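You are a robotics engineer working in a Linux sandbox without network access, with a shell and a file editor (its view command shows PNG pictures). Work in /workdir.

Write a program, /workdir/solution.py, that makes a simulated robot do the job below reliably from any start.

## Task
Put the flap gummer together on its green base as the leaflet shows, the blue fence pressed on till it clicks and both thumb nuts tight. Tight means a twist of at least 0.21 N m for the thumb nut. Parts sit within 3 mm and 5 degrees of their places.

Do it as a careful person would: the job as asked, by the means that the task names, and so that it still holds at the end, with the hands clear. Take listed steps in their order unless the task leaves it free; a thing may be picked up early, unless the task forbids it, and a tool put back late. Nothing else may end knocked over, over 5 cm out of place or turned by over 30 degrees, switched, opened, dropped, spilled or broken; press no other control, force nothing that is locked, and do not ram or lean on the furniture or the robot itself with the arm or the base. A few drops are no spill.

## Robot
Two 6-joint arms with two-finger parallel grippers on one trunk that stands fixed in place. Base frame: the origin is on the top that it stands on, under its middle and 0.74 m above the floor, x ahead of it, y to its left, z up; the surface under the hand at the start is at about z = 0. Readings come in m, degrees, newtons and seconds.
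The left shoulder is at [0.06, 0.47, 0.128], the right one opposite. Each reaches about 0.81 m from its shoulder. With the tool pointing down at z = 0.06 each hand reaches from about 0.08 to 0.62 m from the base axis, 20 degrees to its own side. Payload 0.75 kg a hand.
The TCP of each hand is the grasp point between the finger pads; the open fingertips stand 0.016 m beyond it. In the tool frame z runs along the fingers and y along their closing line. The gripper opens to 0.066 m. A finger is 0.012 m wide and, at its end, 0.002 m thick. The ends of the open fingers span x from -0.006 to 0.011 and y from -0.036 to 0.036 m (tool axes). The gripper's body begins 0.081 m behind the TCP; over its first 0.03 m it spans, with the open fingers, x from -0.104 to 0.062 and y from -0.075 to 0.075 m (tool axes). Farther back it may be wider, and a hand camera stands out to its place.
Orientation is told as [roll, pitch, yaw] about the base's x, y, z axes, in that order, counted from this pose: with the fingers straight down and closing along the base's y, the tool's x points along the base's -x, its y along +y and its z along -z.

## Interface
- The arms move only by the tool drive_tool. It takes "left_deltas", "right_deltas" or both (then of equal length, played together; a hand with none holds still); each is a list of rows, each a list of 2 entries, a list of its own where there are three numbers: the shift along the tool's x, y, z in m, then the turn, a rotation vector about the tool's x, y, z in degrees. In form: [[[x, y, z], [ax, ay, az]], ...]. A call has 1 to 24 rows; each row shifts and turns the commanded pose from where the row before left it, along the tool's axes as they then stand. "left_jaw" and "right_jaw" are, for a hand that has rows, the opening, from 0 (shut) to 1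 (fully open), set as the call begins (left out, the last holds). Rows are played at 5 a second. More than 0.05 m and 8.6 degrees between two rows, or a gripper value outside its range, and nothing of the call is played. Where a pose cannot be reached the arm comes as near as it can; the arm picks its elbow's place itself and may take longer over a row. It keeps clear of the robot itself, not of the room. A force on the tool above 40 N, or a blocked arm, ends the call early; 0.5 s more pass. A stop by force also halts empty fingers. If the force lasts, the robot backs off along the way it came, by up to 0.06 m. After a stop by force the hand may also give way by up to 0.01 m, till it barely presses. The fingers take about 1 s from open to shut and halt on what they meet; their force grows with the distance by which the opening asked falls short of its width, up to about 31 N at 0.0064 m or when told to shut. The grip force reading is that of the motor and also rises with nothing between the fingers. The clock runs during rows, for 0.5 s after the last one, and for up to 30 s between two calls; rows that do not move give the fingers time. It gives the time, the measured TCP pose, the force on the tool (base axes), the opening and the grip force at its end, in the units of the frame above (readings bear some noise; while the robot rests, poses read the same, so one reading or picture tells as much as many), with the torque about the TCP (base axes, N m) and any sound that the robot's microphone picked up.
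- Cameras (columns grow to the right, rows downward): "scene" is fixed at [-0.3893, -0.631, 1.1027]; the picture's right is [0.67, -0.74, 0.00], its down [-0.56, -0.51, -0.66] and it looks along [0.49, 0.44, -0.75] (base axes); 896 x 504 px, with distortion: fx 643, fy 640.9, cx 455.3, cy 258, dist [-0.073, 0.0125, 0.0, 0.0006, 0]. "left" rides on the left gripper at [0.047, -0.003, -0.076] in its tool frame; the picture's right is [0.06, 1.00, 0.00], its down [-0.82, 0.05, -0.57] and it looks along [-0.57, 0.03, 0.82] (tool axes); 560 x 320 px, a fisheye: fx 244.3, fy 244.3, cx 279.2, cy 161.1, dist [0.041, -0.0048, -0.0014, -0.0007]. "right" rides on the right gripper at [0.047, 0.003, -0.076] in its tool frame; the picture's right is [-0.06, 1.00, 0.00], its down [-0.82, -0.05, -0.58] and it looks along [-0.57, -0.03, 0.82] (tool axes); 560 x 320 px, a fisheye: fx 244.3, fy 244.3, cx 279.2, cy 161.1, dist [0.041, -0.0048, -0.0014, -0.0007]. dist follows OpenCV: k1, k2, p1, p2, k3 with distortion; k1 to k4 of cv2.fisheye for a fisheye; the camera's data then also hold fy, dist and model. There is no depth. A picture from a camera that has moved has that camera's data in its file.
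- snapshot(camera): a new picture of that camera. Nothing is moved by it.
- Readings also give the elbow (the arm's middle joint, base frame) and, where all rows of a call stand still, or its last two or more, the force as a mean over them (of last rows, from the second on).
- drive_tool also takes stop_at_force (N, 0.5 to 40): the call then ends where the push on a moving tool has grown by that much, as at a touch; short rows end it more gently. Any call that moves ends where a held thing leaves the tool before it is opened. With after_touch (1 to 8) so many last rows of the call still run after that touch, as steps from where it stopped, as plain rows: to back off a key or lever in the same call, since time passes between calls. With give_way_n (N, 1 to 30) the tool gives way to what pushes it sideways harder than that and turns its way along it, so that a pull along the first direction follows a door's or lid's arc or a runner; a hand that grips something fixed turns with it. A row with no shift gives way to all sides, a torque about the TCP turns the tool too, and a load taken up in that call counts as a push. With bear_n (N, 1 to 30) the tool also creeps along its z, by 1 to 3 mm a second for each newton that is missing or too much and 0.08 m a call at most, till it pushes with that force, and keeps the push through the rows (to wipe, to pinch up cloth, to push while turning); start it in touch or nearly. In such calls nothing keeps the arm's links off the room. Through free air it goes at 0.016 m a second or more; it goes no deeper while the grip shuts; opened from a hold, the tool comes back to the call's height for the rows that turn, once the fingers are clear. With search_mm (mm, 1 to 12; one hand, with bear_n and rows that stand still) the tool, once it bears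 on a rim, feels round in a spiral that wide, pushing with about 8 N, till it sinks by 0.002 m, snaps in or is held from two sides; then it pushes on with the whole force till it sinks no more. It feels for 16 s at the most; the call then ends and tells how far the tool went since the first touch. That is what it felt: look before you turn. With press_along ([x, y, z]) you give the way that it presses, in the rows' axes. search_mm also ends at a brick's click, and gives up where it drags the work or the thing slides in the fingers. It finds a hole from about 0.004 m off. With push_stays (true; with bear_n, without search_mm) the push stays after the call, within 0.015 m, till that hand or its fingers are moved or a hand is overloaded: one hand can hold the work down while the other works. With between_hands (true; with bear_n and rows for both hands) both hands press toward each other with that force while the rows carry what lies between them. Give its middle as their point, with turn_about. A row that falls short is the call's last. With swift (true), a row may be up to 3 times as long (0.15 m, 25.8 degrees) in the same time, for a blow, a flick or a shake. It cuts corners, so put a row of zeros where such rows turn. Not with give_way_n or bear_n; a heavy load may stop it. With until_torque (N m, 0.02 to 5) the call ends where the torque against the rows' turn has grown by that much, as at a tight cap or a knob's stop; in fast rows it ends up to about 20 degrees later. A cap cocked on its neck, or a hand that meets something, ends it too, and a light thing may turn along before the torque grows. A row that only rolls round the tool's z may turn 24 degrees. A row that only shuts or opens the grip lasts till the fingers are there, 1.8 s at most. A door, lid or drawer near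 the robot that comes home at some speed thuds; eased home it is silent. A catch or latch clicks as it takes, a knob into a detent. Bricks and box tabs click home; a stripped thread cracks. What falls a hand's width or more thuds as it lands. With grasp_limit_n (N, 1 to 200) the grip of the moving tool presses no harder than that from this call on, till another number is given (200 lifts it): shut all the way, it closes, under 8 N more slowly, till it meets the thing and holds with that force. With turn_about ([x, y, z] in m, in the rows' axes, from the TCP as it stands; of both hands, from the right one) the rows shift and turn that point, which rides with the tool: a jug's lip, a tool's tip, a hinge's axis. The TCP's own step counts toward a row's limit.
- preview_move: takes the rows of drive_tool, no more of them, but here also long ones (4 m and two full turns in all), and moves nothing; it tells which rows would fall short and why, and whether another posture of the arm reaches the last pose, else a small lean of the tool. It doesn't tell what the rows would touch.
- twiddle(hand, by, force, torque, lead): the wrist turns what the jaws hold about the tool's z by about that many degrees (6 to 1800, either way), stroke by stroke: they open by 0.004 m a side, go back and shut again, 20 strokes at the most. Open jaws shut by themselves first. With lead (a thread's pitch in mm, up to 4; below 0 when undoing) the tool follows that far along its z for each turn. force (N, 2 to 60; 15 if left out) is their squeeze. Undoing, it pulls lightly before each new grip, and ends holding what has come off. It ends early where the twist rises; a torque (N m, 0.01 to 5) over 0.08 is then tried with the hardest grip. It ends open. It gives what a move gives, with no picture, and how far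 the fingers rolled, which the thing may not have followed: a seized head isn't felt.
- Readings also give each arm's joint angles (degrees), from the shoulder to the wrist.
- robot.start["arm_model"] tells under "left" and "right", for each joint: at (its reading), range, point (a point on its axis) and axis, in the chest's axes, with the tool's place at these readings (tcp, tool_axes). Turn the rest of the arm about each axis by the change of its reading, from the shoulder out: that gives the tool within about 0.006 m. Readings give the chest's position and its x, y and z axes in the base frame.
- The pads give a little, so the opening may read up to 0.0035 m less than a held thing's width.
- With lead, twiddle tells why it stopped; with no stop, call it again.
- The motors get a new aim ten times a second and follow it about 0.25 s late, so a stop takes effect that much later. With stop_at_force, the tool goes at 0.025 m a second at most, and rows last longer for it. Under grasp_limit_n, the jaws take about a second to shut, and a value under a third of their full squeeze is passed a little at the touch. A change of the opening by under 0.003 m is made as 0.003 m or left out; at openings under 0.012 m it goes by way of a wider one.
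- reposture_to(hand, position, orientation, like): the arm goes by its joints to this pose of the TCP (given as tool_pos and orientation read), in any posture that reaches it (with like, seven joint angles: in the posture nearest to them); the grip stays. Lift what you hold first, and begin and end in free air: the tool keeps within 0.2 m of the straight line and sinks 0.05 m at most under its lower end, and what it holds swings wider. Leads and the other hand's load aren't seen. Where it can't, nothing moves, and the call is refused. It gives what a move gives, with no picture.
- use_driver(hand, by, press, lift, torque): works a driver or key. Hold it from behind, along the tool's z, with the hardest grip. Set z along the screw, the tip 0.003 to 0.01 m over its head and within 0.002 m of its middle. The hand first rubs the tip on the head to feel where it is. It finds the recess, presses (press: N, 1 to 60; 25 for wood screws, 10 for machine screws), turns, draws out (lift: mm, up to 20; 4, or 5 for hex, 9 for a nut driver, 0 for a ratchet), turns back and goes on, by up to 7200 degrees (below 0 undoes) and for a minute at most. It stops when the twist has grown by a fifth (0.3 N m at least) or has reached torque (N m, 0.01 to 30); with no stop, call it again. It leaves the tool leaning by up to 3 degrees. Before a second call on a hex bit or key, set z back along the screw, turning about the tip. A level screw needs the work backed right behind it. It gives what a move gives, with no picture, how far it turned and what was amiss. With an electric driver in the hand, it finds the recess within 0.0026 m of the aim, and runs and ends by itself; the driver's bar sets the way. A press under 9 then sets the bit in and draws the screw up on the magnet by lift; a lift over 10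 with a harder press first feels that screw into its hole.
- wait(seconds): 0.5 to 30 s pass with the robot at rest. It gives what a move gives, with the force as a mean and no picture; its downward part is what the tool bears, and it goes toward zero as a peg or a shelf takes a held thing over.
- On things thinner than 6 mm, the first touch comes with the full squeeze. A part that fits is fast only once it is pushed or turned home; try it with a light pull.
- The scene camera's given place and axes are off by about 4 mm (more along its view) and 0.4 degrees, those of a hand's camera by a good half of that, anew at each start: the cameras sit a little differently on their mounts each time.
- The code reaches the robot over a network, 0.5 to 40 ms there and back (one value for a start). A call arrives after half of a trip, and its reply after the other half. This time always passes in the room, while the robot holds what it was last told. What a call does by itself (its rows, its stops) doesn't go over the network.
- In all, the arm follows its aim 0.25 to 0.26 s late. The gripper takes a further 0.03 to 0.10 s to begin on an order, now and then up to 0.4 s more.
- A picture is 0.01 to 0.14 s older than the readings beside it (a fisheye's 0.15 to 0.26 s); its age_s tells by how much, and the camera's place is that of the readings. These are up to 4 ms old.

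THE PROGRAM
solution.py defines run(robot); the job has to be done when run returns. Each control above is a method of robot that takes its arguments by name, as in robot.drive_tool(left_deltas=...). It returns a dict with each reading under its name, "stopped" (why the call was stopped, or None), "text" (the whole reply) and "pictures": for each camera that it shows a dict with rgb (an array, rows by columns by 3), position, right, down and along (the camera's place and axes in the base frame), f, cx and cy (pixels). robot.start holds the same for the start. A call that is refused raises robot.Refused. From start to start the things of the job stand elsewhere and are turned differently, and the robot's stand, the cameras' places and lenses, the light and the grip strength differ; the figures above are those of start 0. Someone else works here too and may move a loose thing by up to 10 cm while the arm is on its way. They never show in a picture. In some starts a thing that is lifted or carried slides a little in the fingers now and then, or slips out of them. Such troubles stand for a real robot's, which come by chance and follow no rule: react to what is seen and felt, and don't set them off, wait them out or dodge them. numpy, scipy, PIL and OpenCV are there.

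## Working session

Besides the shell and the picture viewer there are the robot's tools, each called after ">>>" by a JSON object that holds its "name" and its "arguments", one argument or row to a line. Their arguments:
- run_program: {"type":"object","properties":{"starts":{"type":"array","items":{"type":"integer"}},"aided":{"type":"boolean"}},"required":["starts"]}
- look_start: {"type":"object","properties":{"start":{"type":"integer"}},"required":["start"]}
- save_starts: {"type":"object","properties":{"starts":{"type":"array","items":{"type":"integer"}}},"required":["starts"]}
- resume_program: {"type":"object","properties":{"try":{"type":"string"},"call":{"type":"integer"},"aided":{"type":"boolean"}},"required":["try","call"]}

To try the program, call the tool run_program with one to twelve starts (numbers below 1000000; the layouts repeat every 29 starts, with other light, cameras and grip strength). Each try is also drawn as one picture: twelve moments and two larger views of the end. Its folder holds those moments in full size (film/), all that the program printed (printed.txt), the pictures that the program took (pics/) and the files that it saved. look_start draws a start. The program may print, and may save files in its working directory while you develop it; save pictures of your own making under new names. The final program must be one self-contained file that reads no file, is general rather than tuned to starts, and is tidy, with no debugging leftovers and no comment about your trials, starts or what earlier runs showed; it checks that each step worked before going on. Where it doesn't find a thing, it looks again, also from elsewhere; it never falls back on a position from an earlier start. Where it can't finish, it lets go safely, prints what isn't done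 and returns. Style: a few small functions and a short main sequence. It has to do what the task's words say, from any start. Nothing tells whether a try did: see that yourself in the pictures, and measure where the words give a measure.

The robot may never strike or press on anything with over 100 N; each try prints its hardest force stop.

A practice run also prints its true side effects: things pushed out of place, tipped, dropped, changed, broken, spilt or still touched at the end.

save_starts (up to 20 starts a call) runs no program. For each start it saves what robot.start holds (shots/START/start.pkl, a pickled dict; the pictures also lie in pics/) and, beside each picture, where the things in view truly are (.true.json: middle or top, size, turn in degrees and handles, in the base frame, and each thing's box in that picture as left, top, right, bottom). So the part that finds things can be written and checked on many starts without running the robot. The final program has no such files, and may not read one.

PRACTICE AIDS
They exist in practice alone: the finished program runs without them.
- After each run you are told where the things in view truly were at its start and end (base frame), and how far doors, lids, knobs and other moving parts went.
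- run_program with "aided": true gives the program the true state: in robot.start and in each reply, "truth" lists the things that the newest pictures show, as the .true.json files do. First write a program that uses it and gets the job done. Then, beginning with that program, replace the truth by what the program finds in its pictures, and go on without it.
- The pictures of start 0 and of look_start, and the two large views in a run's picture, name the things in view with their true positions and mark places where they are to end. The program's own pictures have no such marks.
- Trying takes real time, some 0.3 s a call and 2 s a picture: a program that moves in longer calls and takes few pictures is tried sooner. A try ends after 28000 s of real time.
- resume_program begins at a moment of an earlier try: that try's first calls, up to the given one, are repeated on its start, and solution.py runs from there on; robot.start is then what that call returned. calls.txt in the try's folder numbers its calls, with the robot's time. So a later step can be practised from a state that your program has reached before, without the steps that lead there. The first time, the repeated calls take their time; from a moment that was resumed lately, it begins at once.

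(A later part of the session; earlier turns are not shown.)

View /workdir/v/a.png

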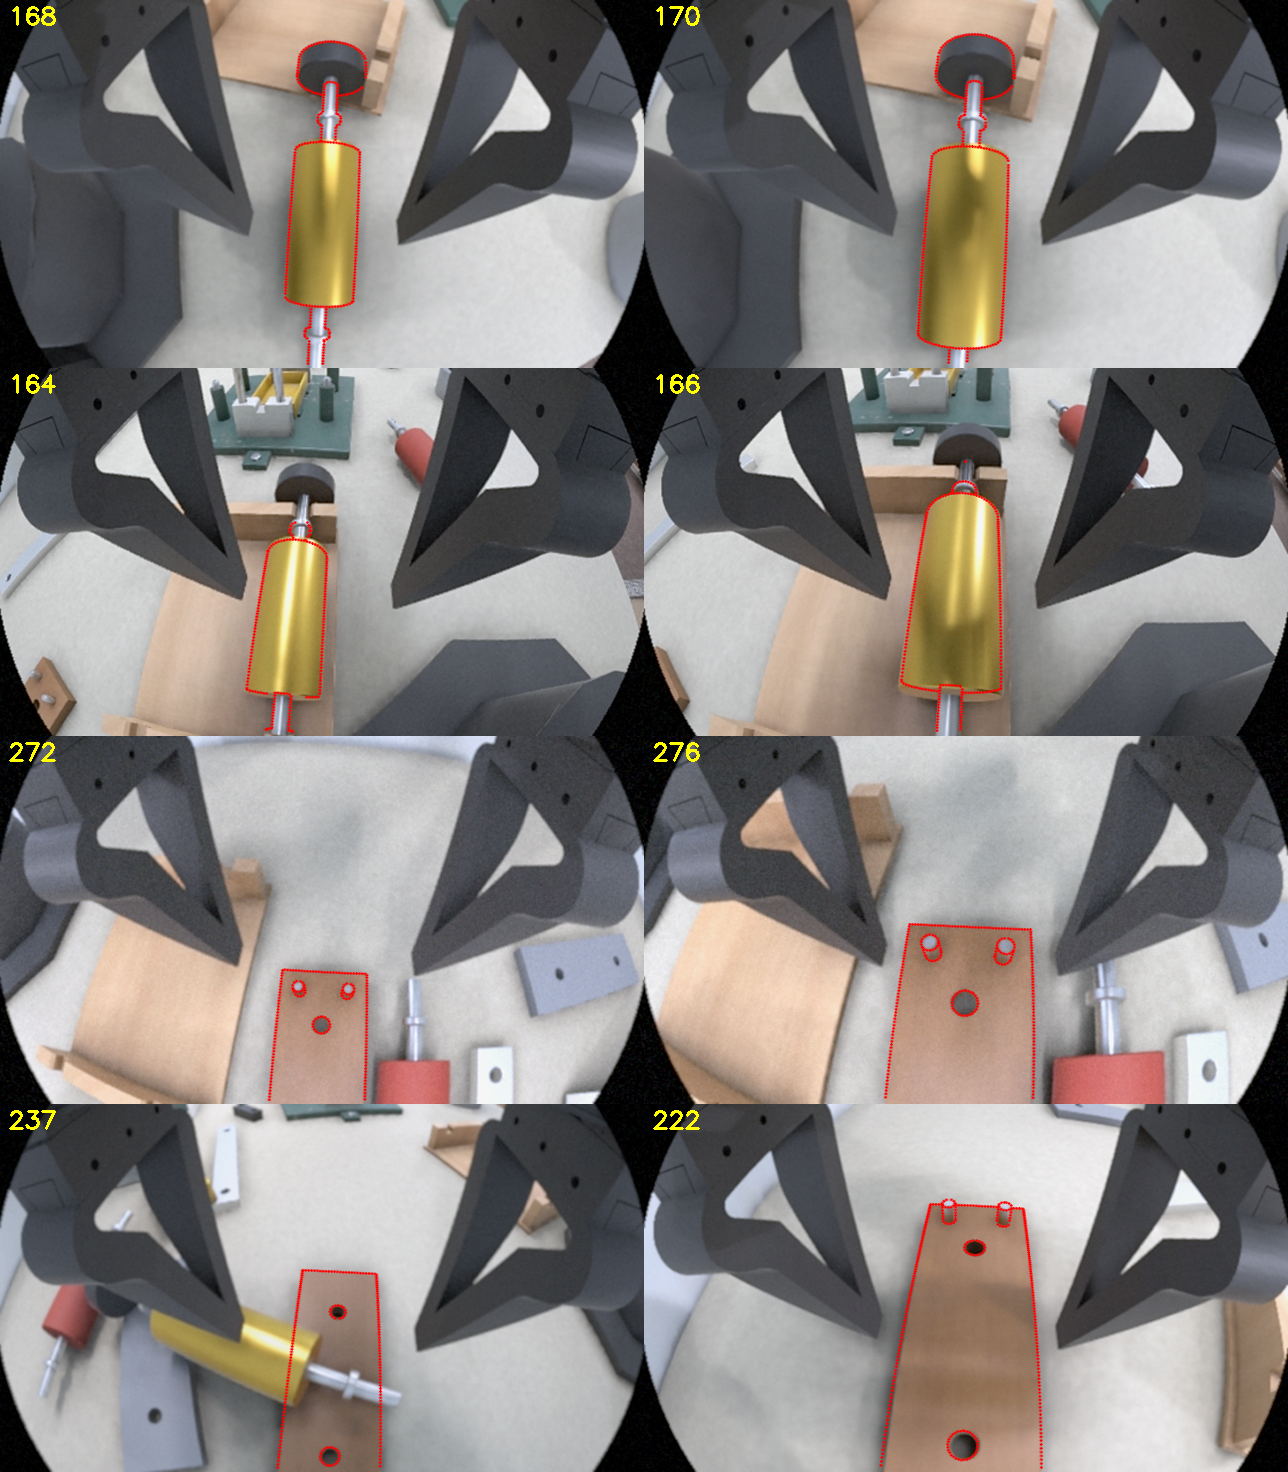

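```bash
cd /workdir && wc -l src/*.py && cat src/a_geometry.py src/b_parts.py
```

```text
  178 src/a_geometry.py
  142 src/b_parts.py
  310 src/c_vision.py
  273 src/d_arm.py
   61 src/e_room.py
  248 src/f_bench.py
  151 src/g_plan.py
  370 src/h_handling.py
 1733 total
from contextlib import suppress
from functools import cached_property

import cv2
import numpy as np
from scipy.optimize import least_squares
from scipy.sparse.csgraph import dijkstra
from scipy.spatial.transform import Rotation

MM = 1e-3
DEG = np.pi / 180
UP = np.array([0.0, 0.0, 1.0])
DOWN = np.diag([-1.0, 1.0, -1.0, 1.0])
inv = np.linalg.inv
norm = np.linalg.norm


class Trouble(Exception):
    """Something did not go as it should."""


# ---------------------------------------------------------------- poses

def pose(shift=(0, 0, 0), turn=(0, 0, 0)):
    """A 4 x 4 pose from a shift and a rotation vector."""
    T = np.eye(4)
    T[:3, :3] = cv2.Rodrigues(np.array(turn, float))[0]
    T[:3, 3] = shift
    return T


def flat(x=0.0, y=0.0, z=0.0, yaw=0.0):
    return pose((x, y, z), (0, 0, yaw))


def tilted(roll=0.0, lean=0.0):
    return pose(turn=(roll * DEG, lean * DEG, 0))


def raised(T, height):
    return flat(z=height) @ T


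def step(d):
    return pose(d[:3], d[3:])


def vector(T):
    """Shift and rotation vector of a pose, as six numbers."""
    return np.concatenate([T[..., :3, 3], Rotation.from_matrix(T[..., :3, :3]).as_rotvec()], -1)


def apply(T, points):
    return points @ T[:3, :3].T + T[:3, 3]


def unit(v):
    return v / np.maximum(norm(v, axis=-1, keepdims=True), 1e-12)


def heading(T):
    return np.arctan2(T[1, 0], T[0, 0])


def wrap(angle):
    return (angle + np.pi) % (2 * np.pi) - np.pi


# ---------------------------------------------------------------- shapes

def box(x0, x1, y0, y1, z0, z1, colour):
    ring = np.array([[x0, y0], [x1, y0], [x1, y1], [x0, y1]], float)
    return np.c_[ring, [z0] * 4], np.c_[ring, [z1] * 4], colour


def slab(length, width, z0, z1, colour):
    return box(-length / 2, length / 2, -width / 2, width / 2, z0, z1, colour)


def rod(x, y, z0, z1, r, colour, r1=None):
    """An upright cylinder or cone."""
    a = np.linspace(0, 2 * np.pi, 24 if r > 6 else 16, endpoint=False)
    ring = np.c_[np.cos(a), np.sin(a)] * (1 + 3.3 / len(a) ** 2)
    return np.c_[ring * r + [x, y], a * 0 + z0], np.c_[ring * (r1 or r) + [x, y], a * 0 + z1], colour


def drum(x0, x1, r, colour):
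    """A cylinder that lies along x."""
    low, high, _ = rod(0, 0, x0, x1, r, colour)
    return low[:, [2, 0, 1]], high[:, [2, 0, 1]], colour


def holes(x, z, r):
    """Two holes through a part of height z, at x and -x."""
    return [rod(at, 0, -0.05, z + 0.05, r, 'hole') for at in {x, -x}]


class Shape:
    """Convex solids, each given in mm by two rings of corners and a colour. Unless faceted, only its outline shows."""

    def __init__(self, *solids, faceted=True):
        self.faceted = faceted
        normals, offsets, ends, sides, self.first, owner = [], [], [], [], [], []
        for index, (low, high, _) in enumerate(solids):
            low, high = np.array(low) * MM, np.array(high) * MM
            n, k = len(low), len(owner)
            i = np.arange(n)
            j = np.roll(i, -1)
            caps = [np.cross(r - r[0], r[j] - r[0]).sum(0) for r in (low, high)]
            facing = unit(np.vstack([np.cross(high[j] - low, high - low[j]), caps]))
            middles = np.vstack([(low + high + low[j] + high[j]) / 4, low.mean(0), high.mean(0)])
            facing *= np.sign(((middles - middles[-2:].mean(0)) * facing).sum(1))[:, None]
            normals.append(facing)
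            offsets.append((middles * facing).sum(1))
            ends.append(np.stack([np.vstack([low, high, low]), np.vstack([low[j], high[j], high])], 1))
            sides.append(k + np.c_[np.r_[i, i, i], np.r_[i * 0 + n, i * 0 + n + 1, np.roll(i, 1)]])
            self.first.append(k)
            owner += [index] * (n + 2)
        self.normals, self.offsets = np.vstack(normals), np.concatenate(offsets)
        self.ends, self.sides, self.owner = np.vstack(ends), np.vstack(sides), np.array(owner)
        self.colours = [solid[2] for solid in solids]
        self.bores = np.array(self.colours) == 'hole'
        self.crease = self.normals[self.sides].prod(1).sum(1) < 0.8
        self.low, self.high = self.ends.min((0, 1)), self.ends.max((0, 1))
        corners = [np.vstack(solid[:2]) * MM for solid in solids if solid[2] != 'hole']
        self.boxes = np.array([[c.min(0), c.max(0)] for c in corners])

    def cast(self, eye, rays, pierced):
        """Distance along each ray to the shape (inf for a miss), and the face that it meets. Pierced, its holes are open."""
        depth, face = np.full(len(rays), np.inf), np.zeros(len(rays), int)
        rays = np.where(abs(rays) < 1e-9, 1e-9, rays)
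        bounds = (np.array([self.low, self.high]) - eye)[:, None] / rays
        near = np.flatnonzero(bounds.min(0).max(1) < bounds.max(0).min(1))
        slope = (rays[near] @ self.normals.T).astype(np.float32) + np.float32(1e-12)
        t = (self.offsets - self.normals @ eye).astype(np.float32) / slope
        entering = np.where(slope < 0, t, -np.inf)
        enter = np.maximum.reduceat(entering, self.first, axis=1)
        leave = np.minimum.reduceat(np.where(slope > 0, t, np.inf), self.first, axis=1)
        enter[(enter > leave) | (enter < 0)] = np.inf
        first = enter.argmin(1)[:, None]
        out = np.take_along_axis(leave, first, 1)
        wall = np.where((enter < out) & (leave > out), out, np.inf).min(1)
        depth[near] = np.where(self.bores[first[:, 0]] & pierced, wall, enter.min(1))
        face[near] = np.where(self.owner == first, entering, -np.inf).argmax(1)
        return depth, face

    def outline(self, eye):
        """Numbers of the edges that can show from this eye: creases and silhouettes."""
        front = (self.normals @ eye > self.offsets)[self.sides]
        bore = self.bores[self.owner[self.sides[:, 0]]]
        return np.flatnonzero((self.crease & (front.any(1) | bore)) | ((front[:, 0] != front[:, 1]) & ~bore))

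    @cached_property
    def dots(self):
        """Points that fill the shape's boxes."""
        grids = [np.meshgrid(*(np.linspace(a, b, int((b - a) / 0.02) + 2) for a, b in zip(*ends))) for ends in self.boxes]
        return np.vstack([np.stack(grid, -1).reshape(-1, 3) for grid in grids])


class Thing:
    """A shape at a place, to be given a berth of pad."""

    def __init__(self, shape, T, pad=0.0):
        self.shape, self.pose, self.pad = shape, T, pad


def clearance(balls, radii, things, most=0.04):
    """The least gap between each set of balls and some things."""
    points, radii = balls.reshape(-1, 3).astype(np.float32), np.broadcast_to(radii, balls.shape[:-1]).ravel()
    gap = np.full(len(points), most)
    for thing in things:
        shape, local = thing.shape, apply(inv(thing.pose).astype(np.float32), points)
        x, y, z = np.maximum(np.float32(shape.low) - local, local - np.float32(shape.high)).T
        near = np.flatnonzero(np.maximum(np.maximum(x, y), z) < radii + thing.pad + gap)
        out = np.maximum(shape.boxes[:, 0] - local[near, None], local[near, None] - shape.boxes[:, 1])
        distance = (norm(np.maximum(out, 0), axis=-1) + np.minimum(out.max(-1), 0)).min(1)
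        gap[near] = np.minimum(gap[near], distance - radii[near] - thing.pad)
    return gap.reshape(balls.shape[:-1]).min(-1)


# ---------------------------------------------------------------- the kit

# Red, green and blue against the table; how far an edge can be relied on; how much hue and brightness vary.
COLOURS = {
    'table': (1.0, 1.0, 1.0, 1.0, 0.02, 0.5), 'hole': (0.22, 0.21, 0.21, 0.9, 0.1, 1.0),
    'green': (0.34, 0.46, 0.48, 1.0, 0.045, 0.6), 'white': (1.12, 1.15, 1.24, 0.8, 0.022, 0.35),
    'black': (0.32, 0.34, 0.39, 1.0, 0.05, 0.7), 'blue': (0.4, 0.58, 1.0, 1.0, 0.12, 0.9),
    'brass': (0.95, 0.77, 0.33, 1.0, 0.11, 0.9), 'red': (0.88, 0.37, 0.36, 1.0, 0.08, 0.7),
    'brown': (0.75, 0.55, 0.41, 1.0, 0.04, 0.5), 'grey': (0.7, 0.76, 0.89, 0.9, 0.028, 0.45),
    'alloy': (1.13, 1.19, 1.35, 0.5, 0.028, 0.45), 'steel': (0.9, 0.93, 1.0, 0.2, 0.1, 1.0),
    'wood': (1.0, 0.82, 0.68, 0.9, 0.04, 0.5), 'finger': (0.24, 0.24, 0.27, 0.99, 0.1, 1.0),
}
SHADED_TABLE = (0.82, 0.82, 0.82, 1.0)
BOTH = (1, -1)
LEANS = (0, *(s * lean for lean in (6, 13, 20, 27, 34, 41, 48, 54) for s in BOTH))


def finger_shape(width):
    solids = []
    for s in BOTH:
        y = s * (width / 2 / MM + np.array([0, 0.8, 4.2, 26.9, 6.1, 24.2]))
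        solids.append(([(8.3, y[0], 16), (8.3, y[1], 16), (-1.6, y[1], 16), (-1.6, y[0], 16)],
                       [(20.7, y[2], -45), (20.7, y[3], -45), (-19, y[3], -45), (-19, y[2], -45)], 'finger'))
        low, high, _ = drum(y[4], y[5], 9.75, 'finger')
        solids.append((*(ring[:, [1, 0, 2]] + [18.2, 0, -51.2] for ring in (low, high)), 'finger'))
        solids.append(box(-21, 22, y[2] + s, y[5], -80, -45, 'finger'))
    return Shape(*solids, faceted=False)


def pin(x, y, z0, z1):
    return rod(x, y, z0, z1 - 2, 4, 'steel'), rod(x, y, z1 - 2, z1, 4, 'steel', 2.5)


def base_shape():
    solids = [slab(174.7, 198.4, 0, 12, 'green')]
    for s in BOTH:
        solids += [box(-12, 12, s * 98, s * 122, 0, 8, 'green'), box(-11.5, 11.5, s * 51.3, s * 54.3, 12, 16.5, 'green'),
                   *pin(19, s * 72, 12, 129), *pin(-19, s * 72, 12, 100)]
        for t in BOTH:
            solids += [rod(t * 60, s * 40, 12, 52, 7.8, 'green'), *pin(t * 60, s * 40, 52, 61),
                       box(t * 27.5, t * 30.5, s * 22, s * 40, 12, 16.5, 'green')]
    return Shape(*solids)


def pan_shape():
    corners = [(s * x, t * y) for s, t in ((1, 1), (-1, 1), (-1, -1), (1, -1))
               for x, y in ((50, 21.5), (48.7, 24.7), (45.5, 26))[::s * t]]
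    return Shape((np.c_[corners, [0] * 12], np.c_[corners, [22] * 12], 'brass'), faceted=False)


def block_shape():
    cheeks = [box(s * 4.3, s * 28, -9, 9, 27.5, 36.5, 'white') for s in BOTH]
    for _, top, _ in cheeks:
        top[[0, 3], 0] *= 1.55
    return Shape(slab(56, 18, 0, 27.5, 'white'), *cheeks, *holes(19, 36.5, 4.6))


def roller_shape(colour, radius, *more):
    axles = [drum(s * a, s * b, r, 'steel') for s in BOTH for a, b, r in ((40, 83, 4), (58.4, 61.6, 6.6))]
    return Shape(drum(-40, 40, radius, colour), *axles, *more, faceted=False)


def grip_pose(x, depth, across, roll, lean, yaw, off_axis=3):
    """The tool's pose on a part, with the fingertips reaching down to a height; in mm and degrees."""
    height = depth + 6 * np.cos(lean * DEG) + 5 * abs(np.sin(lean * DEG)) + 31 * abs(np.sin(roll * DEG))
    return (flat(x * MM, 0, height * MM, across * DEG) @ tilted(roll) @ tilted(lean=lean) @ flat(yaw=yaw * DEG)
            @ DOWN @ pose((-off_axis * MM, 0, -10 * MM)))


class Kind:
    """A kind of part, in mm. Its frame has x along it and lies in its underside; a roller's lies on its axis.

    face: length, width and height of what shows from above. holes: their distance from the middle.
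    depth: how low the fingertips go. along: where they may, the best place first.
    ends: place, depth and width of grips along its length. symmetry: in how many turns it looks the same.
    """

    def __init__(self, name, count, shape, face, depth=0, along=(0,), ends=(), holes=None, symmetry=2):
        self.name, self.count, self.shape, self.holes, self.symmetry = name, count, shape, holes, symmetry
        self.face, self.colour, self.rise = np.array(face) * MM, shape.colours[0], max(-shape.boxes[0, 0, 2], 0)
        self.rolls, width = self.rise > 0, 2 * shape.boxes[0, 1, 1] / MM
        rolls = (0, -13, 13, -26, 26, -39, 39) if self.rolls else (0,)
        self.turns = np.array([tilted(roll) @ flat(yaw=2 * np.pi * k / symmetry) for roll in rolls for k in range(symmetry)])
        self.turn_merit = -(np.repeat(rolls, symmetry) / 20) ** 2
        places = [(x, depth, 0, 0, width) for x in along] + [(x, low, 90, 0, span) for x, low, span in ends]
        places += [(x, 0.5, 0, roll, width) for x in along for roll in (-7.5, -4, 4, 7.5) if face[0] > 120]
        x, depth, across, roll, width, lean, yaw = np.array([(*at, lean, yaw) for at in places for lean in LEANS for yaw in (0, 180)]).T
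        self.grips = np.array([grip_pose(*row, 3 if symmetry < 3 else 1) for row in zip(x, depth, across, roll, lean, yaw)])
        self.widths = width * MM
        self.merit = -np.where(across, 2 + abs(x) / 5, (abs(x - along[0]) / 15) ** 1.5) - (lean / 13) ** 2 - abs(roll)
        self.seating = np.flatnonzero((across == 0) & (roll == 0) & (abs(x) < 35) & (abs(lean) <= (30 if symmetry < 3 else 0)))


WIDE = (0, -15, 15, -30, 30, -45, 45, -58, 58)
BASE = Kind('base', 1, base_shape(), (175, 198, 12))
POSTS = Shape(*(box(-24, 24, s * 66, s * 78, 0, 129, 'steel') for s in BOTH))
REST = Kind('roller rest', 1, Shape(slab(164, 120, 0, 6, 'wood'), *(box(s * 67, s * 77, -60, 60, 6, 34, 'wood') for s in BOTH)),
            (164, 120, 6))
PAN = Kind('paste pan', 1, pan_shape(), (100, 52, 14), 13, (0, -12, 12, -24, 24, -36, 36), [(49, 7, 2), (-49, 7, 2)])
BLOCK = Kind('bearing block', 4, block_shape(), (56, 18, 36.5), 25, (16, 11), [(0, 17, 56)], 19)
GUMMER = Kind('gumming roller', 1, roller_shape('brass', 18, drum(87, 100, 21, 'black')), (80, 36, 22), -3.5,
              (5, -8, 18, -20, 30), symmetry=1)
RUBBER = Kind('rubber roller', 1, roller_shape('red', 18), (80, 36, 22), -7, WIDE[:5])
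FEED = Kind('feed board', 1, Shape(slab(140, 48, 0, 10, 'brown'), *holes(40, 10, 4.5), *(rod(58, s * 13, 10, 20, 3, 'steel') for s in BOTH)),
            (140, 48, 10), 2, WIDE, holes=40, symmetry=1)
DELIVERY = Kind('delivery board', 1, Shape(slab(140, 48, 0, 10, 'grey'), *holes(40, 10, 4.5)), (140, 48, 10), 2, WIDE, holes=40)
FENCE = Kind('paper fence', 1, Shape(slab(44, 14, 0, 16, 'blue'), *holes(13, 16, 3.4)), (44, 14, 16), 4, (0,), [(0, 4, 44)], 13)
CAP = Kind('bearing cap', 2, Shape(slab(56, 18, 0, 16, 'black'), *holes(19, 16, 4.6)), (56, 18, 16), 3.5, (14, 7), [(0, 3.5, 56)], 19)
BAR = Kind('tie bar', 1, Shape(slab(176, 24, 0, 10, 'alloy'), *holes(72, 10, 4.5)), (176, 24, 10), 2, WIDE, holes=72)
NUT = Kind('thumb nut', 2, Shape(rod(0, 0, 3.6, 15, 15.15, 'brass'), rod(0, 0, 0, 3.6, 8, 'brass'), *holes(0, 15, 4.15), faceted=False),
           (27, 27, 15), 3.5, holes=0, symmetry=12)
KINDS = (GUMMER, RUBBER, PAN, FEED, DELIVERY, BAR, BLOCK, CAP, FENCE, NUT, REST)


class Seat:
    """A part's place on the base, in mm and degrees.

    entry: how far above it the part first meets its guides. stop: where it stops by itself.
    aside: how far it is drawn along y as it goes down, to pass a roller's collar.
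    """

    def __init__(self, kind, x, y, z, yaw, entry, stop=0, aside=0):
        self.kind, self.pose, self.entry, self.stop = kind, flat(x * MM, y * MM, z * MM, yaw * DEG), entry * MM, stop * MM
        self.aim = flat(0, aside * MM, self.stop)
        self.hover = max(self.entry + 0.025, (0.145 if kind.rolls else 0.09) - z * MM)


LEAFLET = (
    Seat(PAN, 0, 0, 12, 90, 5),
    *(Seat(BLOCK, 0, s * 72, 12, 0, 117) for s in BOTH),
    Seat(GUMMER, 0, 0, 43.5, -90, 12),
    Seat(FEED, -60, 0, 52, 90, 9),
    Seat(DELIVERY, 60, 0, 52, 90, 9),
    Seat(FENCE, -60, 58, 62, 0, 10, 3),
    *(Seat(BLOCK, 0, s * 72, 48.5, 0, 80.5, aside=s * 3) for s in BOTH),
    Seat(RUBBER, 0, 0, 80, 90, 12),
    *(Seat(CAP, 0, s * 72, 85, 0, 44) for s in BOTH),
    Seat(BAR, 19, 0, 101, 90, 28),
    *(Seat(NUT, 19, s * 72, 111, 0, 18, 7) for s in BOTH),
)
```

```bash
cd /workdir && cat src/c_vision.py
```

```text
# ---------------------------------------------------------------- pictures

class View:
    """A picture, scaled so that the table reads (1, 1, 1), with its camera and what hides parts of it."""

    def __init__(self, picture, camera, hiding=()):
        self.pose, self.hiding = camera, list(hiding)
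        self.focal = np.array([picture['f'], picture['fy']])
        self.centre = np.array([picture['cx'], picture['cy']])
        self.dist, self.fisheye = np.array(picture['dist'], float), picture['model'] == 'fisheye'
        self.rgb, self.range = picture['rgb'], 0.6 if self.fisheye else 3.0
        self.size = np.array(self.rgb.shape[1::-1])
        self.image = self.rgb.astype(np.float32) / self.table_colour()
        self.slopes = {}

    def lens(self, square):
        k = self.dist if self.fisheye else np.r_[self.dist[[0, 1, 4]], 0]
        return 1 + square * (k[0] + square * (k[1] + square * (k[2] + square * k[3])))

    def project(self, points):
        """Pixels of points in the room."""
        X = (points - self.pose[:3, 3]) @ self.pose[:3, :3]
        r = np.hypot(X[..., 0], X[..., 1]) + 1e-9
        off_axis = np.minimum(np.arctan2(r, X[..., 2]), 1.5 if self.fisheye else 1.0)
        a = off_axis if self.fisheye else np.tan(off_axis)
        return X[..., :2] * (a * self.lens(a * a) / r)[..., None] * self.focal + self.centre

    def rays(self, pixels):
        m = (pixels - self.centre) / self.focal
        a = r = norm(m, axis=-1) + 1e-9
        for _ in range(4):
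            a = r / self.lens(np.minimum(a * a, 2.2))
        a = a if self.fisheye else np.arctan(a)
        return np.concatenate([m * (np.sin(a) / r)[..., None], np.cos(a)[..., None]], -1) @ self.pose[:3, :3].T

    def ground(self, pixels, z=0.0):
        """Where the rays of these pixels meet the level z."""
        rays, eye = self.rays(pixels), self.pose[:3, 3]
        return eye + rays * ((z - eye[2]) / np.minimum(rays[..., 2], -0.02))[..., None]

    def inside(self, pixels, margin=3):
        within = ((pixels >= margin) & (pixels < self.size - 1 - margin)).all(-1)
        return within & (norm(pixels - self.centre, axis=-1) < 276 - margin) if self.fisheye else within

    def grid(self, gap):
        return np.stack(np.meshgrid(*(np.arange(0, n, gap) for n in self.size)), -1)

    def table_colour(self):
        spots = self.ground(self.grid(4))
        rgb = self.rgb[::4, ::4].astype(np.float32) + 1
        tint = rgb[..., 2] / rgb[..., 0]
        likely = (abs(spots[..., 0] - 0.27) < 0.33) & (abs(spots[..., 1]) < 0.7) & (tint > 0.62) & (tint < 1.0)
        likely &= rgb[..., 1] > 0.62 * np.percentile(rgb[..., 1], 92)
        return np.median(rgb[likely] if likely.sum() > 50 else rgb.reshape(-1, 3), axis=0)

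    @cached_property
    def clear(self):
        """Which pixels show the room, and not the fingers or the lens's rim."""
        pixels = self.grid(4).astype(float) + 1.5
        hidden = self.trace(self.rays(pixels).reshape(-1, 3), self.hiding)[1].reshape(pixels.shape[:2]) >= 0
        hidden = cv2.dilate((hidden | ~self.inside(pixels, 0)).astype(np.uint8), np.ones((3, 3)))
        return cv2.resize(1 - hidden, tuple(self.size), interpolation=cv2.INTER_NEAREST).astype(np.float32)

    def slope(self, blur):
        """Colour gradients along the columns and rows, scaled to the height of a step."""
        if blur not in self.slopes:
            soft = cv2.GaussianBlur(self.image, (0, 0), blur) * np.hypot(blur, 1.3) * 2.5 / 8
            self.slopes[blur] = np.stack([cv2.Sobel(soft, -1, 1, 0), cv2.Sobel(soft, -1, 0, 1)], 2)
        return self.slopes[blur]

    def trace(self, rays, bodies):
        """For each ray: the distance to the nearest body, that body's number, its colour and its normal."""
        depth, which = np.full(len(rays), np.inf), np.full(len(rays), -1)
        colour, normal = np.tile(SHADED_TABLE, (len(rays), 1)), np.tile(UP, (len(rays), 1))
        for index, (shape, T) in enumerate(bodies):
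            d, face = shape.cast(apply(inv(T), self.pose[:3, 3]), rays @ T[:3, :3], T[2, 3] > 0.02)
            hit = d < depth
            depth[hit], which[hit] = d[hit], index
            colour[hit] = np.array([COLOURS[name][:4] for name in shape.colours])[shape.owner[face[hit]]]
            normal[hit] = shape.normals[face[hit]] @ T[:3, :3].T if shape.faceted else UP
        colour[:, :3] *= 0.68 + 0.32 * normal[:, 2:]
        return depth, which, colour, normal


class Edges:
    """Points along the visible edges of some bodies, with the step in colour to expect across each."""

    def __init__(self, view, bodies, around=(), gap=2.5, most=900):
        eye = view.pose[:3, 3]
        ends = np.vstack([apply(T, shape.ends[shape.outline(apply(inv(T), eye))]) for shape, T in bodies])
        tips = view.project(ends)
        length = np.minimum(norm(tips[:, 1] - tips[:, 0], axis=1), 500)
        total = np.r_[0, np.cumsum(length)]
        marks = np.arange(gap / 2, total[-1], max(gap, total[-1] / most / 3))
        i = np.searchsorted(total, marks) - 1
        along = ends[i, 1] - ends[i, 0]
        points = ends[i, 0] + along * ((marks - total[i]) / length[i])[:, None]
        keep = view.inside(view.project(points))
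        points, along = points[keep], along[keep]
        pixels = view.project(points)
        across = unit(view.project(points + 1e-3 * along) - pixels)[:, ::-1] * [1, -1]
        rays = view.rays(pixels + np.array([0, -1, 1])[:, None, None] * across).reshape(-1, 3)
        depth, which, colour, normal = (a.reshape(3, len(points), *a.shape[1:])
                                        for a in view.trace(rays, [*bodies, *around]))
        distance = norm(points - eye, axis=1)
        ours = (which >= 0) & (which < len(bodies))
        keep = (depth[0] > distance - 1.2 * MM) & ours[1:].any(0) & (ours | (depth > distance - 4 * MM)).all(0)
        change = colour[2, :, :3] - colour[1, :, :3]
        keep &= (norm(change, axis=1) > 0.12) | ((normal[1] * normal[2]).sum(1) < 0.7)
        for margin in (-3, 3):
            keep[keep] = view.trace(view.rays(pixels[keep] + margin * across[keep]), view.hiding)[1] < 0
        self.points, self.pixels, self.across = points[keep], pixels[keep], across[keep]
        change = change[keep]
        self.expected = unit(change - 0.7 * change.mean(1, keepdims=True))
        self.height = (change * self.expected).sum(1)
        self.sure = np.minimum(self.height / 0.18, 1) * colour[1:, keep, 3].min(0)
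        shaded = self.points[:, 2] < min(ends[..., 2].min() + 2.5 * MM, 9 * MM)
        self.weight = np.where(shaded, 0.25, 1.0) * (self.sure + 0.2)

    def response(self, steps):
        """How well measured colour steps (edge by sample by 3) fit the expected ones."""
        signed = (steps * self.expected[:, None]).sum(-1)
        return self.sure[:, None] * signed + (1 - self.sure[:, None]) * norm(steps, axis=-1)

    def motion(self, view, frame):
        """Pixel shifts of the points for each of the six small motions of a frame."""
        local = apply(inv(frame), self.points)
        moved = [view.project(apply(frame @ step(d), local)) for d in np.eye(6) * 1e-5]
        return (np.stack(moved, -1) - self.pixels[..., None]) / 1e-5

    def match(self, view, reach):
        """Distance across each edge to the step that fits best, and that step's height."""
        offsets = np.arange(-reach - 0.5, reach + 0.51, 0.5)
        where = (self.pixels[:, None] + offsets[:, None] * self.across[:, None]).astype(np.float32)
        slopes = view.slope(0.8)
        steps = sum(cv2.remap(slopes[:, :, k], where, None, cv2.INTER_CUBIC) * self.across[:, k, None, None]
                    for k in (0, 1))
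        g = np.maximum(self.response(steps), 0)
        before, here, after = g[:, :-2], g[:, 1:-1], g[:, 2:]
        peaks = ((here >= before) & (here > after)) * here
        best = (np.sqrt(peaks) * np.exp(-0.8 * (offsets[1:-1] / reach) ** 2)).argmax(1)
        fine = 0.25 * (before - after) / np.minimum(before - 2 * here + after, -1e-6)
        rows = np.arange(len(best))
        return offsets[1:-1][best] + np.clip(fine[rows, best], -0.3, 0.3), peaks[rows, best]


def spread(shift, turn):
    """The covariance of a pose that may be off by so many mm and degrees, about or along each axis."""
    return np.diag(np.r_[np.ones(3) * shift * MM, np.ones(3) * turn * DEG] ** 2)


def seen_from(T, doubt):
    """The covariance of a frame's pose, turned into that of a frame that rides on it at T."""
    slopes = vector(inv(T) @ np.array([step(d) for d in np.eye(6) * 1e-4]) @ T).T / 1e-4
    return slopes @ doubt @ slopes.T


class Fit:
    """A fitted pose with its information matrix, the edge points, and which and what share of them agree."""

    def __init__(self, T, information=np.zeros((6, 6)), points=np.zeros((1, 3)), agree=np.zeros(1, bool), weights=None):
        self.pose, self.information, self.points, self.agree = T, information, points, agree
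        self.share, self.count = np.average(agree, weights=weights), agree.sum()


def search_edges(view, edges, frame, doubt):
    """The small motion of a frame that lays the edges best on the picture, by sampling ever more narrowly."""
    random = np.random.default_rng(0)
    pick = np.sort(random.permutation(len(edges.points))[:260])
    motion, sure = edges.motion(view, frame)[pick], edges.sure[pick, None]
    height, across = edges.height[pick, None], edges.across[pick]
    mean, root = np.zeros(6), np.linalg.cholesky(doubt)
    for count in (1500, 700, 400, 300, 300):
        blur = np.clip(np.median(norm(motion @ root, axis=(1, 2))) / 4, 1, 4).round()
        tries = np.vstack([mean, mean + random.normal(size=(count, 6)) @ root.T])
        at = edges.pixels[pick, :, None] + motion @ tries.T
        u, v = (np.clip(at[:, k] + 0.5, 0, view.size[k] - 1).astype(int) for k in (0, 1))
        steps = np.einsum('ptkc,pk->ptc', view.slope(blur)[v, u], across.astype(np.float32))
        signed = np.einsum('ptc,pc->pt', steps, edges.expected[pick])
        response = sure * signed + (1 - sure) * norm(steps, axis=-1)
        weight = np.sqrt(height + 0.1) * edges.weight[pick, None]
        score = (weight * np.tanh(1.5 * response / (height + 0.15))).sum(0) / weight.sum()
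        score -= 0.004 * (tries @ inv(doubt) * tries).sum(1)
        best = tries[np.argsort(-score)[:count // 40]]
        mean = best[:3].mean(0)
        root = np.linalg.cholesky(0.9 * np.cov(best.T) + 0.1 * root @ root.T)
    return best[0]


def fit_pose(view, bodies, doubt, around=(), coarse=True):
    """Move bodies together till their edges lie on the picture. doubt: the covariance of the first one's pose."""
    first = frame = bodies[0][1]
    for reach in ((None, 3.5, 2.5, 2.0) if coarse else (3.5, 2.5, 2.0)):
        edges = Edges(view, [(shape, frame @ inv(first) @ T) for shape, T in bodies], around)
        if len(edges.points) < 12:
            return Fit(first)
        if reach is None:
            frame = frame @ step(search_edges(view, edges, frame, doubt))
            continue
        offset, height = edges.match(view, reach)
        slope = np.einsum('pk,pkm->pm', edges.across, edges.motion(view, frame))
        weight, change = np.clip((height - 0.02) / 0.14, 0, 1) * edges.weight, np.zeros(6)
        prior, gone = inv(doubt), vector(inv(first) @ frame)
        for _ in range(8):
            robust = weight / (1 + ((offset - slope @ change) / (0.22 * reach)) ** 2)
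            information = slope.T @ (slope * robust[:, None])
            change = np.linalg.solve(information + prior, slope.T @ (robust * offset) - prior @ gone)
        frame = frame @ step(change)
        agree = (abs(offset - slope @ change) < 1.0) & (height > 0.025 + 0.2 * edges.height * edges.sure)
        result = Fit(frame, information, edges.points, agree, edges.weight)
    return result


def likeness(image, name):
    """How well each pixel has a colour of the kit, from 0 to 1."""
    *colour, _, hue_range, light_range = COLOURS[name]
    total = image.sum(-1, keepdims=True) + 0.02
    hue = ((image / total - np.float32(colour) / sum(colour)) ** 2).sum(-1) / hue_range ** 2
    light = np.log(total[..., 0] / sum(colour)) ** 2 / light_range ** 2
    return 1 / (1 + (hue + light) ** 2)


def match_probes(probes, yaws, cell):
    """The best sum of probes (map, x, y, weight) about each cell of some maps, and the turn at which it comes."""
    pad = int(max(np.hypot(x, y) for _, x, y, _ in probes) / cell) + 2
    padded = {id(layer): np.pad(layer.astype(np.float32), pad) for layer, *_ in probes}
    h, w = probes[0][0].shape
    best, turn = np.zeros((2, h, w), np.float32)
    for yaw in yaws:
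        score = np.zeros_like(best)
        for layer, x, y, weight in probes:
            j, i = (apply(flat(yaw=yaw), np.array([x, y, 0]))[:2] / cell).round().astype(int) + pad
            cv2.scaleAdd(padded[id(layer)][i:i + h, j:j + w], weight, score, score)
        turn[score > best], best = yaw, np.maximum(best, score)
    return best, turn


def spot(view, kind, middle, reach, most=4, covers=()):
    """Likely poses, with scores, of a kind that lies within reach of a point: by its colour, outline and holes."""
    length, width, top = kind.face
    cell = 2.5 * MM if kind.holes is not None else width / 12
    steps = np.arange(-reach - length / 2, reach + length / 2, cell)
    cells = np.stack(np.meshgrid(middle[0] + steps, middle[1] + steps, top), -1)[:, :, 0].astype(np.float32)
    pixels = view.project(cells).astype(np.float32)
    clear = view.clear.copy()
    for shape, T in covers:
        cv2.fillConvexPoly(clear, cv2.convexHull(view.project(apply(T, shape.ends[:72, 0])).astype(np.int32)), 0)
    seen = cv2.remap(clear, pixels, None, cv2.INTER_NEAREST) * (norm(cells - view.pose[:3, 3], axis=-1) < view.range)
    x, y, w, h = cv2.boundingRect(seen.astype(np.uint8))
    if min(w, h) < 8:
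        return []
    cells, pixels, seen = (a[y:y + h, x:x + w] for a in (cells, pixels, seen))
    image = cv2.remap(view.image, pixels, None, cv2.INTER_LINEAR)
    like = (likeness(image, kind.colour) - 0.5) * seen
    face, rim = cv2.blur(like, (int(0.4 * width / cell) * 2 + 1,) * 2), cv2.blur(like, (3, 3))
    along, gap = np.linspace(-1, 1, int(length / width) + 1), 2.2 * cell
    probes = [(face, a * (length - width) / 2, 0, 1 / len(along)) for a in along]
    probes += [(rim, a * length * 0.4, s * (width / 2 + gap), -0.1) for a in (-1, 0, 1) for s in BOTH]
    probes += [(rim, s * (length / 2 + gap), t * width / 4, -0.1) for s in BOTH for t in BOTH]
    if kind.holes is not None:
        grey = image.mean(-1) + 0.03
        dots = 1 - grey / cv2.morphologyEx(grey, cv2.MORPH_CLOSE, cv2.getStructuringElement(cv2.MORPH_ELLIPSE, (7, 7)))
        dots = np.minimum(cv2.GaussianBlur(dots * seen, (0, 0), 1.0), 0.4)
        probes += [(dots, s * kind.holes * MM, 0, 0.6) for s in BOTH]
    yaws = np.linspace(-0.1, 0.1, 5) if kind is BASE else np.arange(0, np.pi, 3.5 * cell / length)
    best, turn = match_probes(probes, yaws, cell)
    peaks = (best >= cv2.dilate(best, np.ones((9, 9)))) & (best > 0.3) & (norm(cells[..., :2] - middle[:2], axis=-1) < reach)
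    found = sorted(zip(best[peaks], turn[peaks], cells[peaks]), key=lambda peak: -peak[0])[:most]
    return [(score, flat(*at[:2], kind.rise, yaw)) for score, yaw, at in found]


def colour_match(view, shape, T, around):
    """How well the picture has the shape's colours where the shape would show."""
    corners = view.project(apply(T, shape.ends[:, 0]))
    pixels = np.stack(np.meshgrid(*np.linspace(corners.min(0), corners.max(0), 40).T), -1).reshape(-1, 2)
    pixels = pixels[view.inside(pixels)]
    _, which, colour, _ = view.trace(view.rays(pixels), [(shape, T), *around, *view.hiding])
    u, v = pixels.round().astype(int).T
    scores = []
    for name in set(shape.colours) - {'steel', 'hole'}:
        shown = (which == 0) & (norm(unit(colour[:, :3]) - unit(np.array(COLOURS[name][:3])), axis=1) < 1e-3)
        if shown.sum() > 5:
            scores.append(likeness(view.image[v[shown], u[shown]], name).mean())
    return np.prod(scores) ** (1 / len(scores)) if scores else 0.0


def fit_part(view, kind, T, around=(), slide=4, depth=3, tilt=1):
    """Fit a part that lies near the pose T, and tell how well it has its colours."""
    doubt = spread([slide, slide, 1], [min(tilt, 2), tilt, 3.5])
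    ray = unit(apply(inv(T), view.pose[:3, 3]))
    doubt[:3, :3] += np.outer(ray, ray) * (depth * MM / ray[2]) ** 2
    fit = fit_pose(view, [(kind.shape, T)], doubt, around)
    fit.colour = colour_match(view, kind.shape, fit.pose, around)
    return fit


def fit_either_way(view, kind, T, *doubts, odds=1.0):
    """Fit a part whose ends may differ both ways round, and go mainly by the edges in which they do. odds favour T's way."""
    def worth(fit):
        telling = clearance(fit.points[:, None], 0, [Thing(kind.shape, fit.pose @ flat(yaw=np.pi))]) > 2.5 * MM
        vote = (2 * fit.agree[telling] - 1).sum() / (telling.sum() + 10)
        return fit.share * fit.count ** 0.5 * (fit.colour + 0.2) * (1 + 0.9 * vote)

    fit = fit_part(view, kind, T, *doubts)
    if kind.symmetry > 1:
        return fit
    other = fit_part(view, kind, T @ flat(yaw=np.pi), *doubts)
    say('   ways %.1f %.1f' % (worth(fit), worth(other))) if odds > 1 else 0  # dev
    return other if worth(other) > odds * worth(fit) else fit
```

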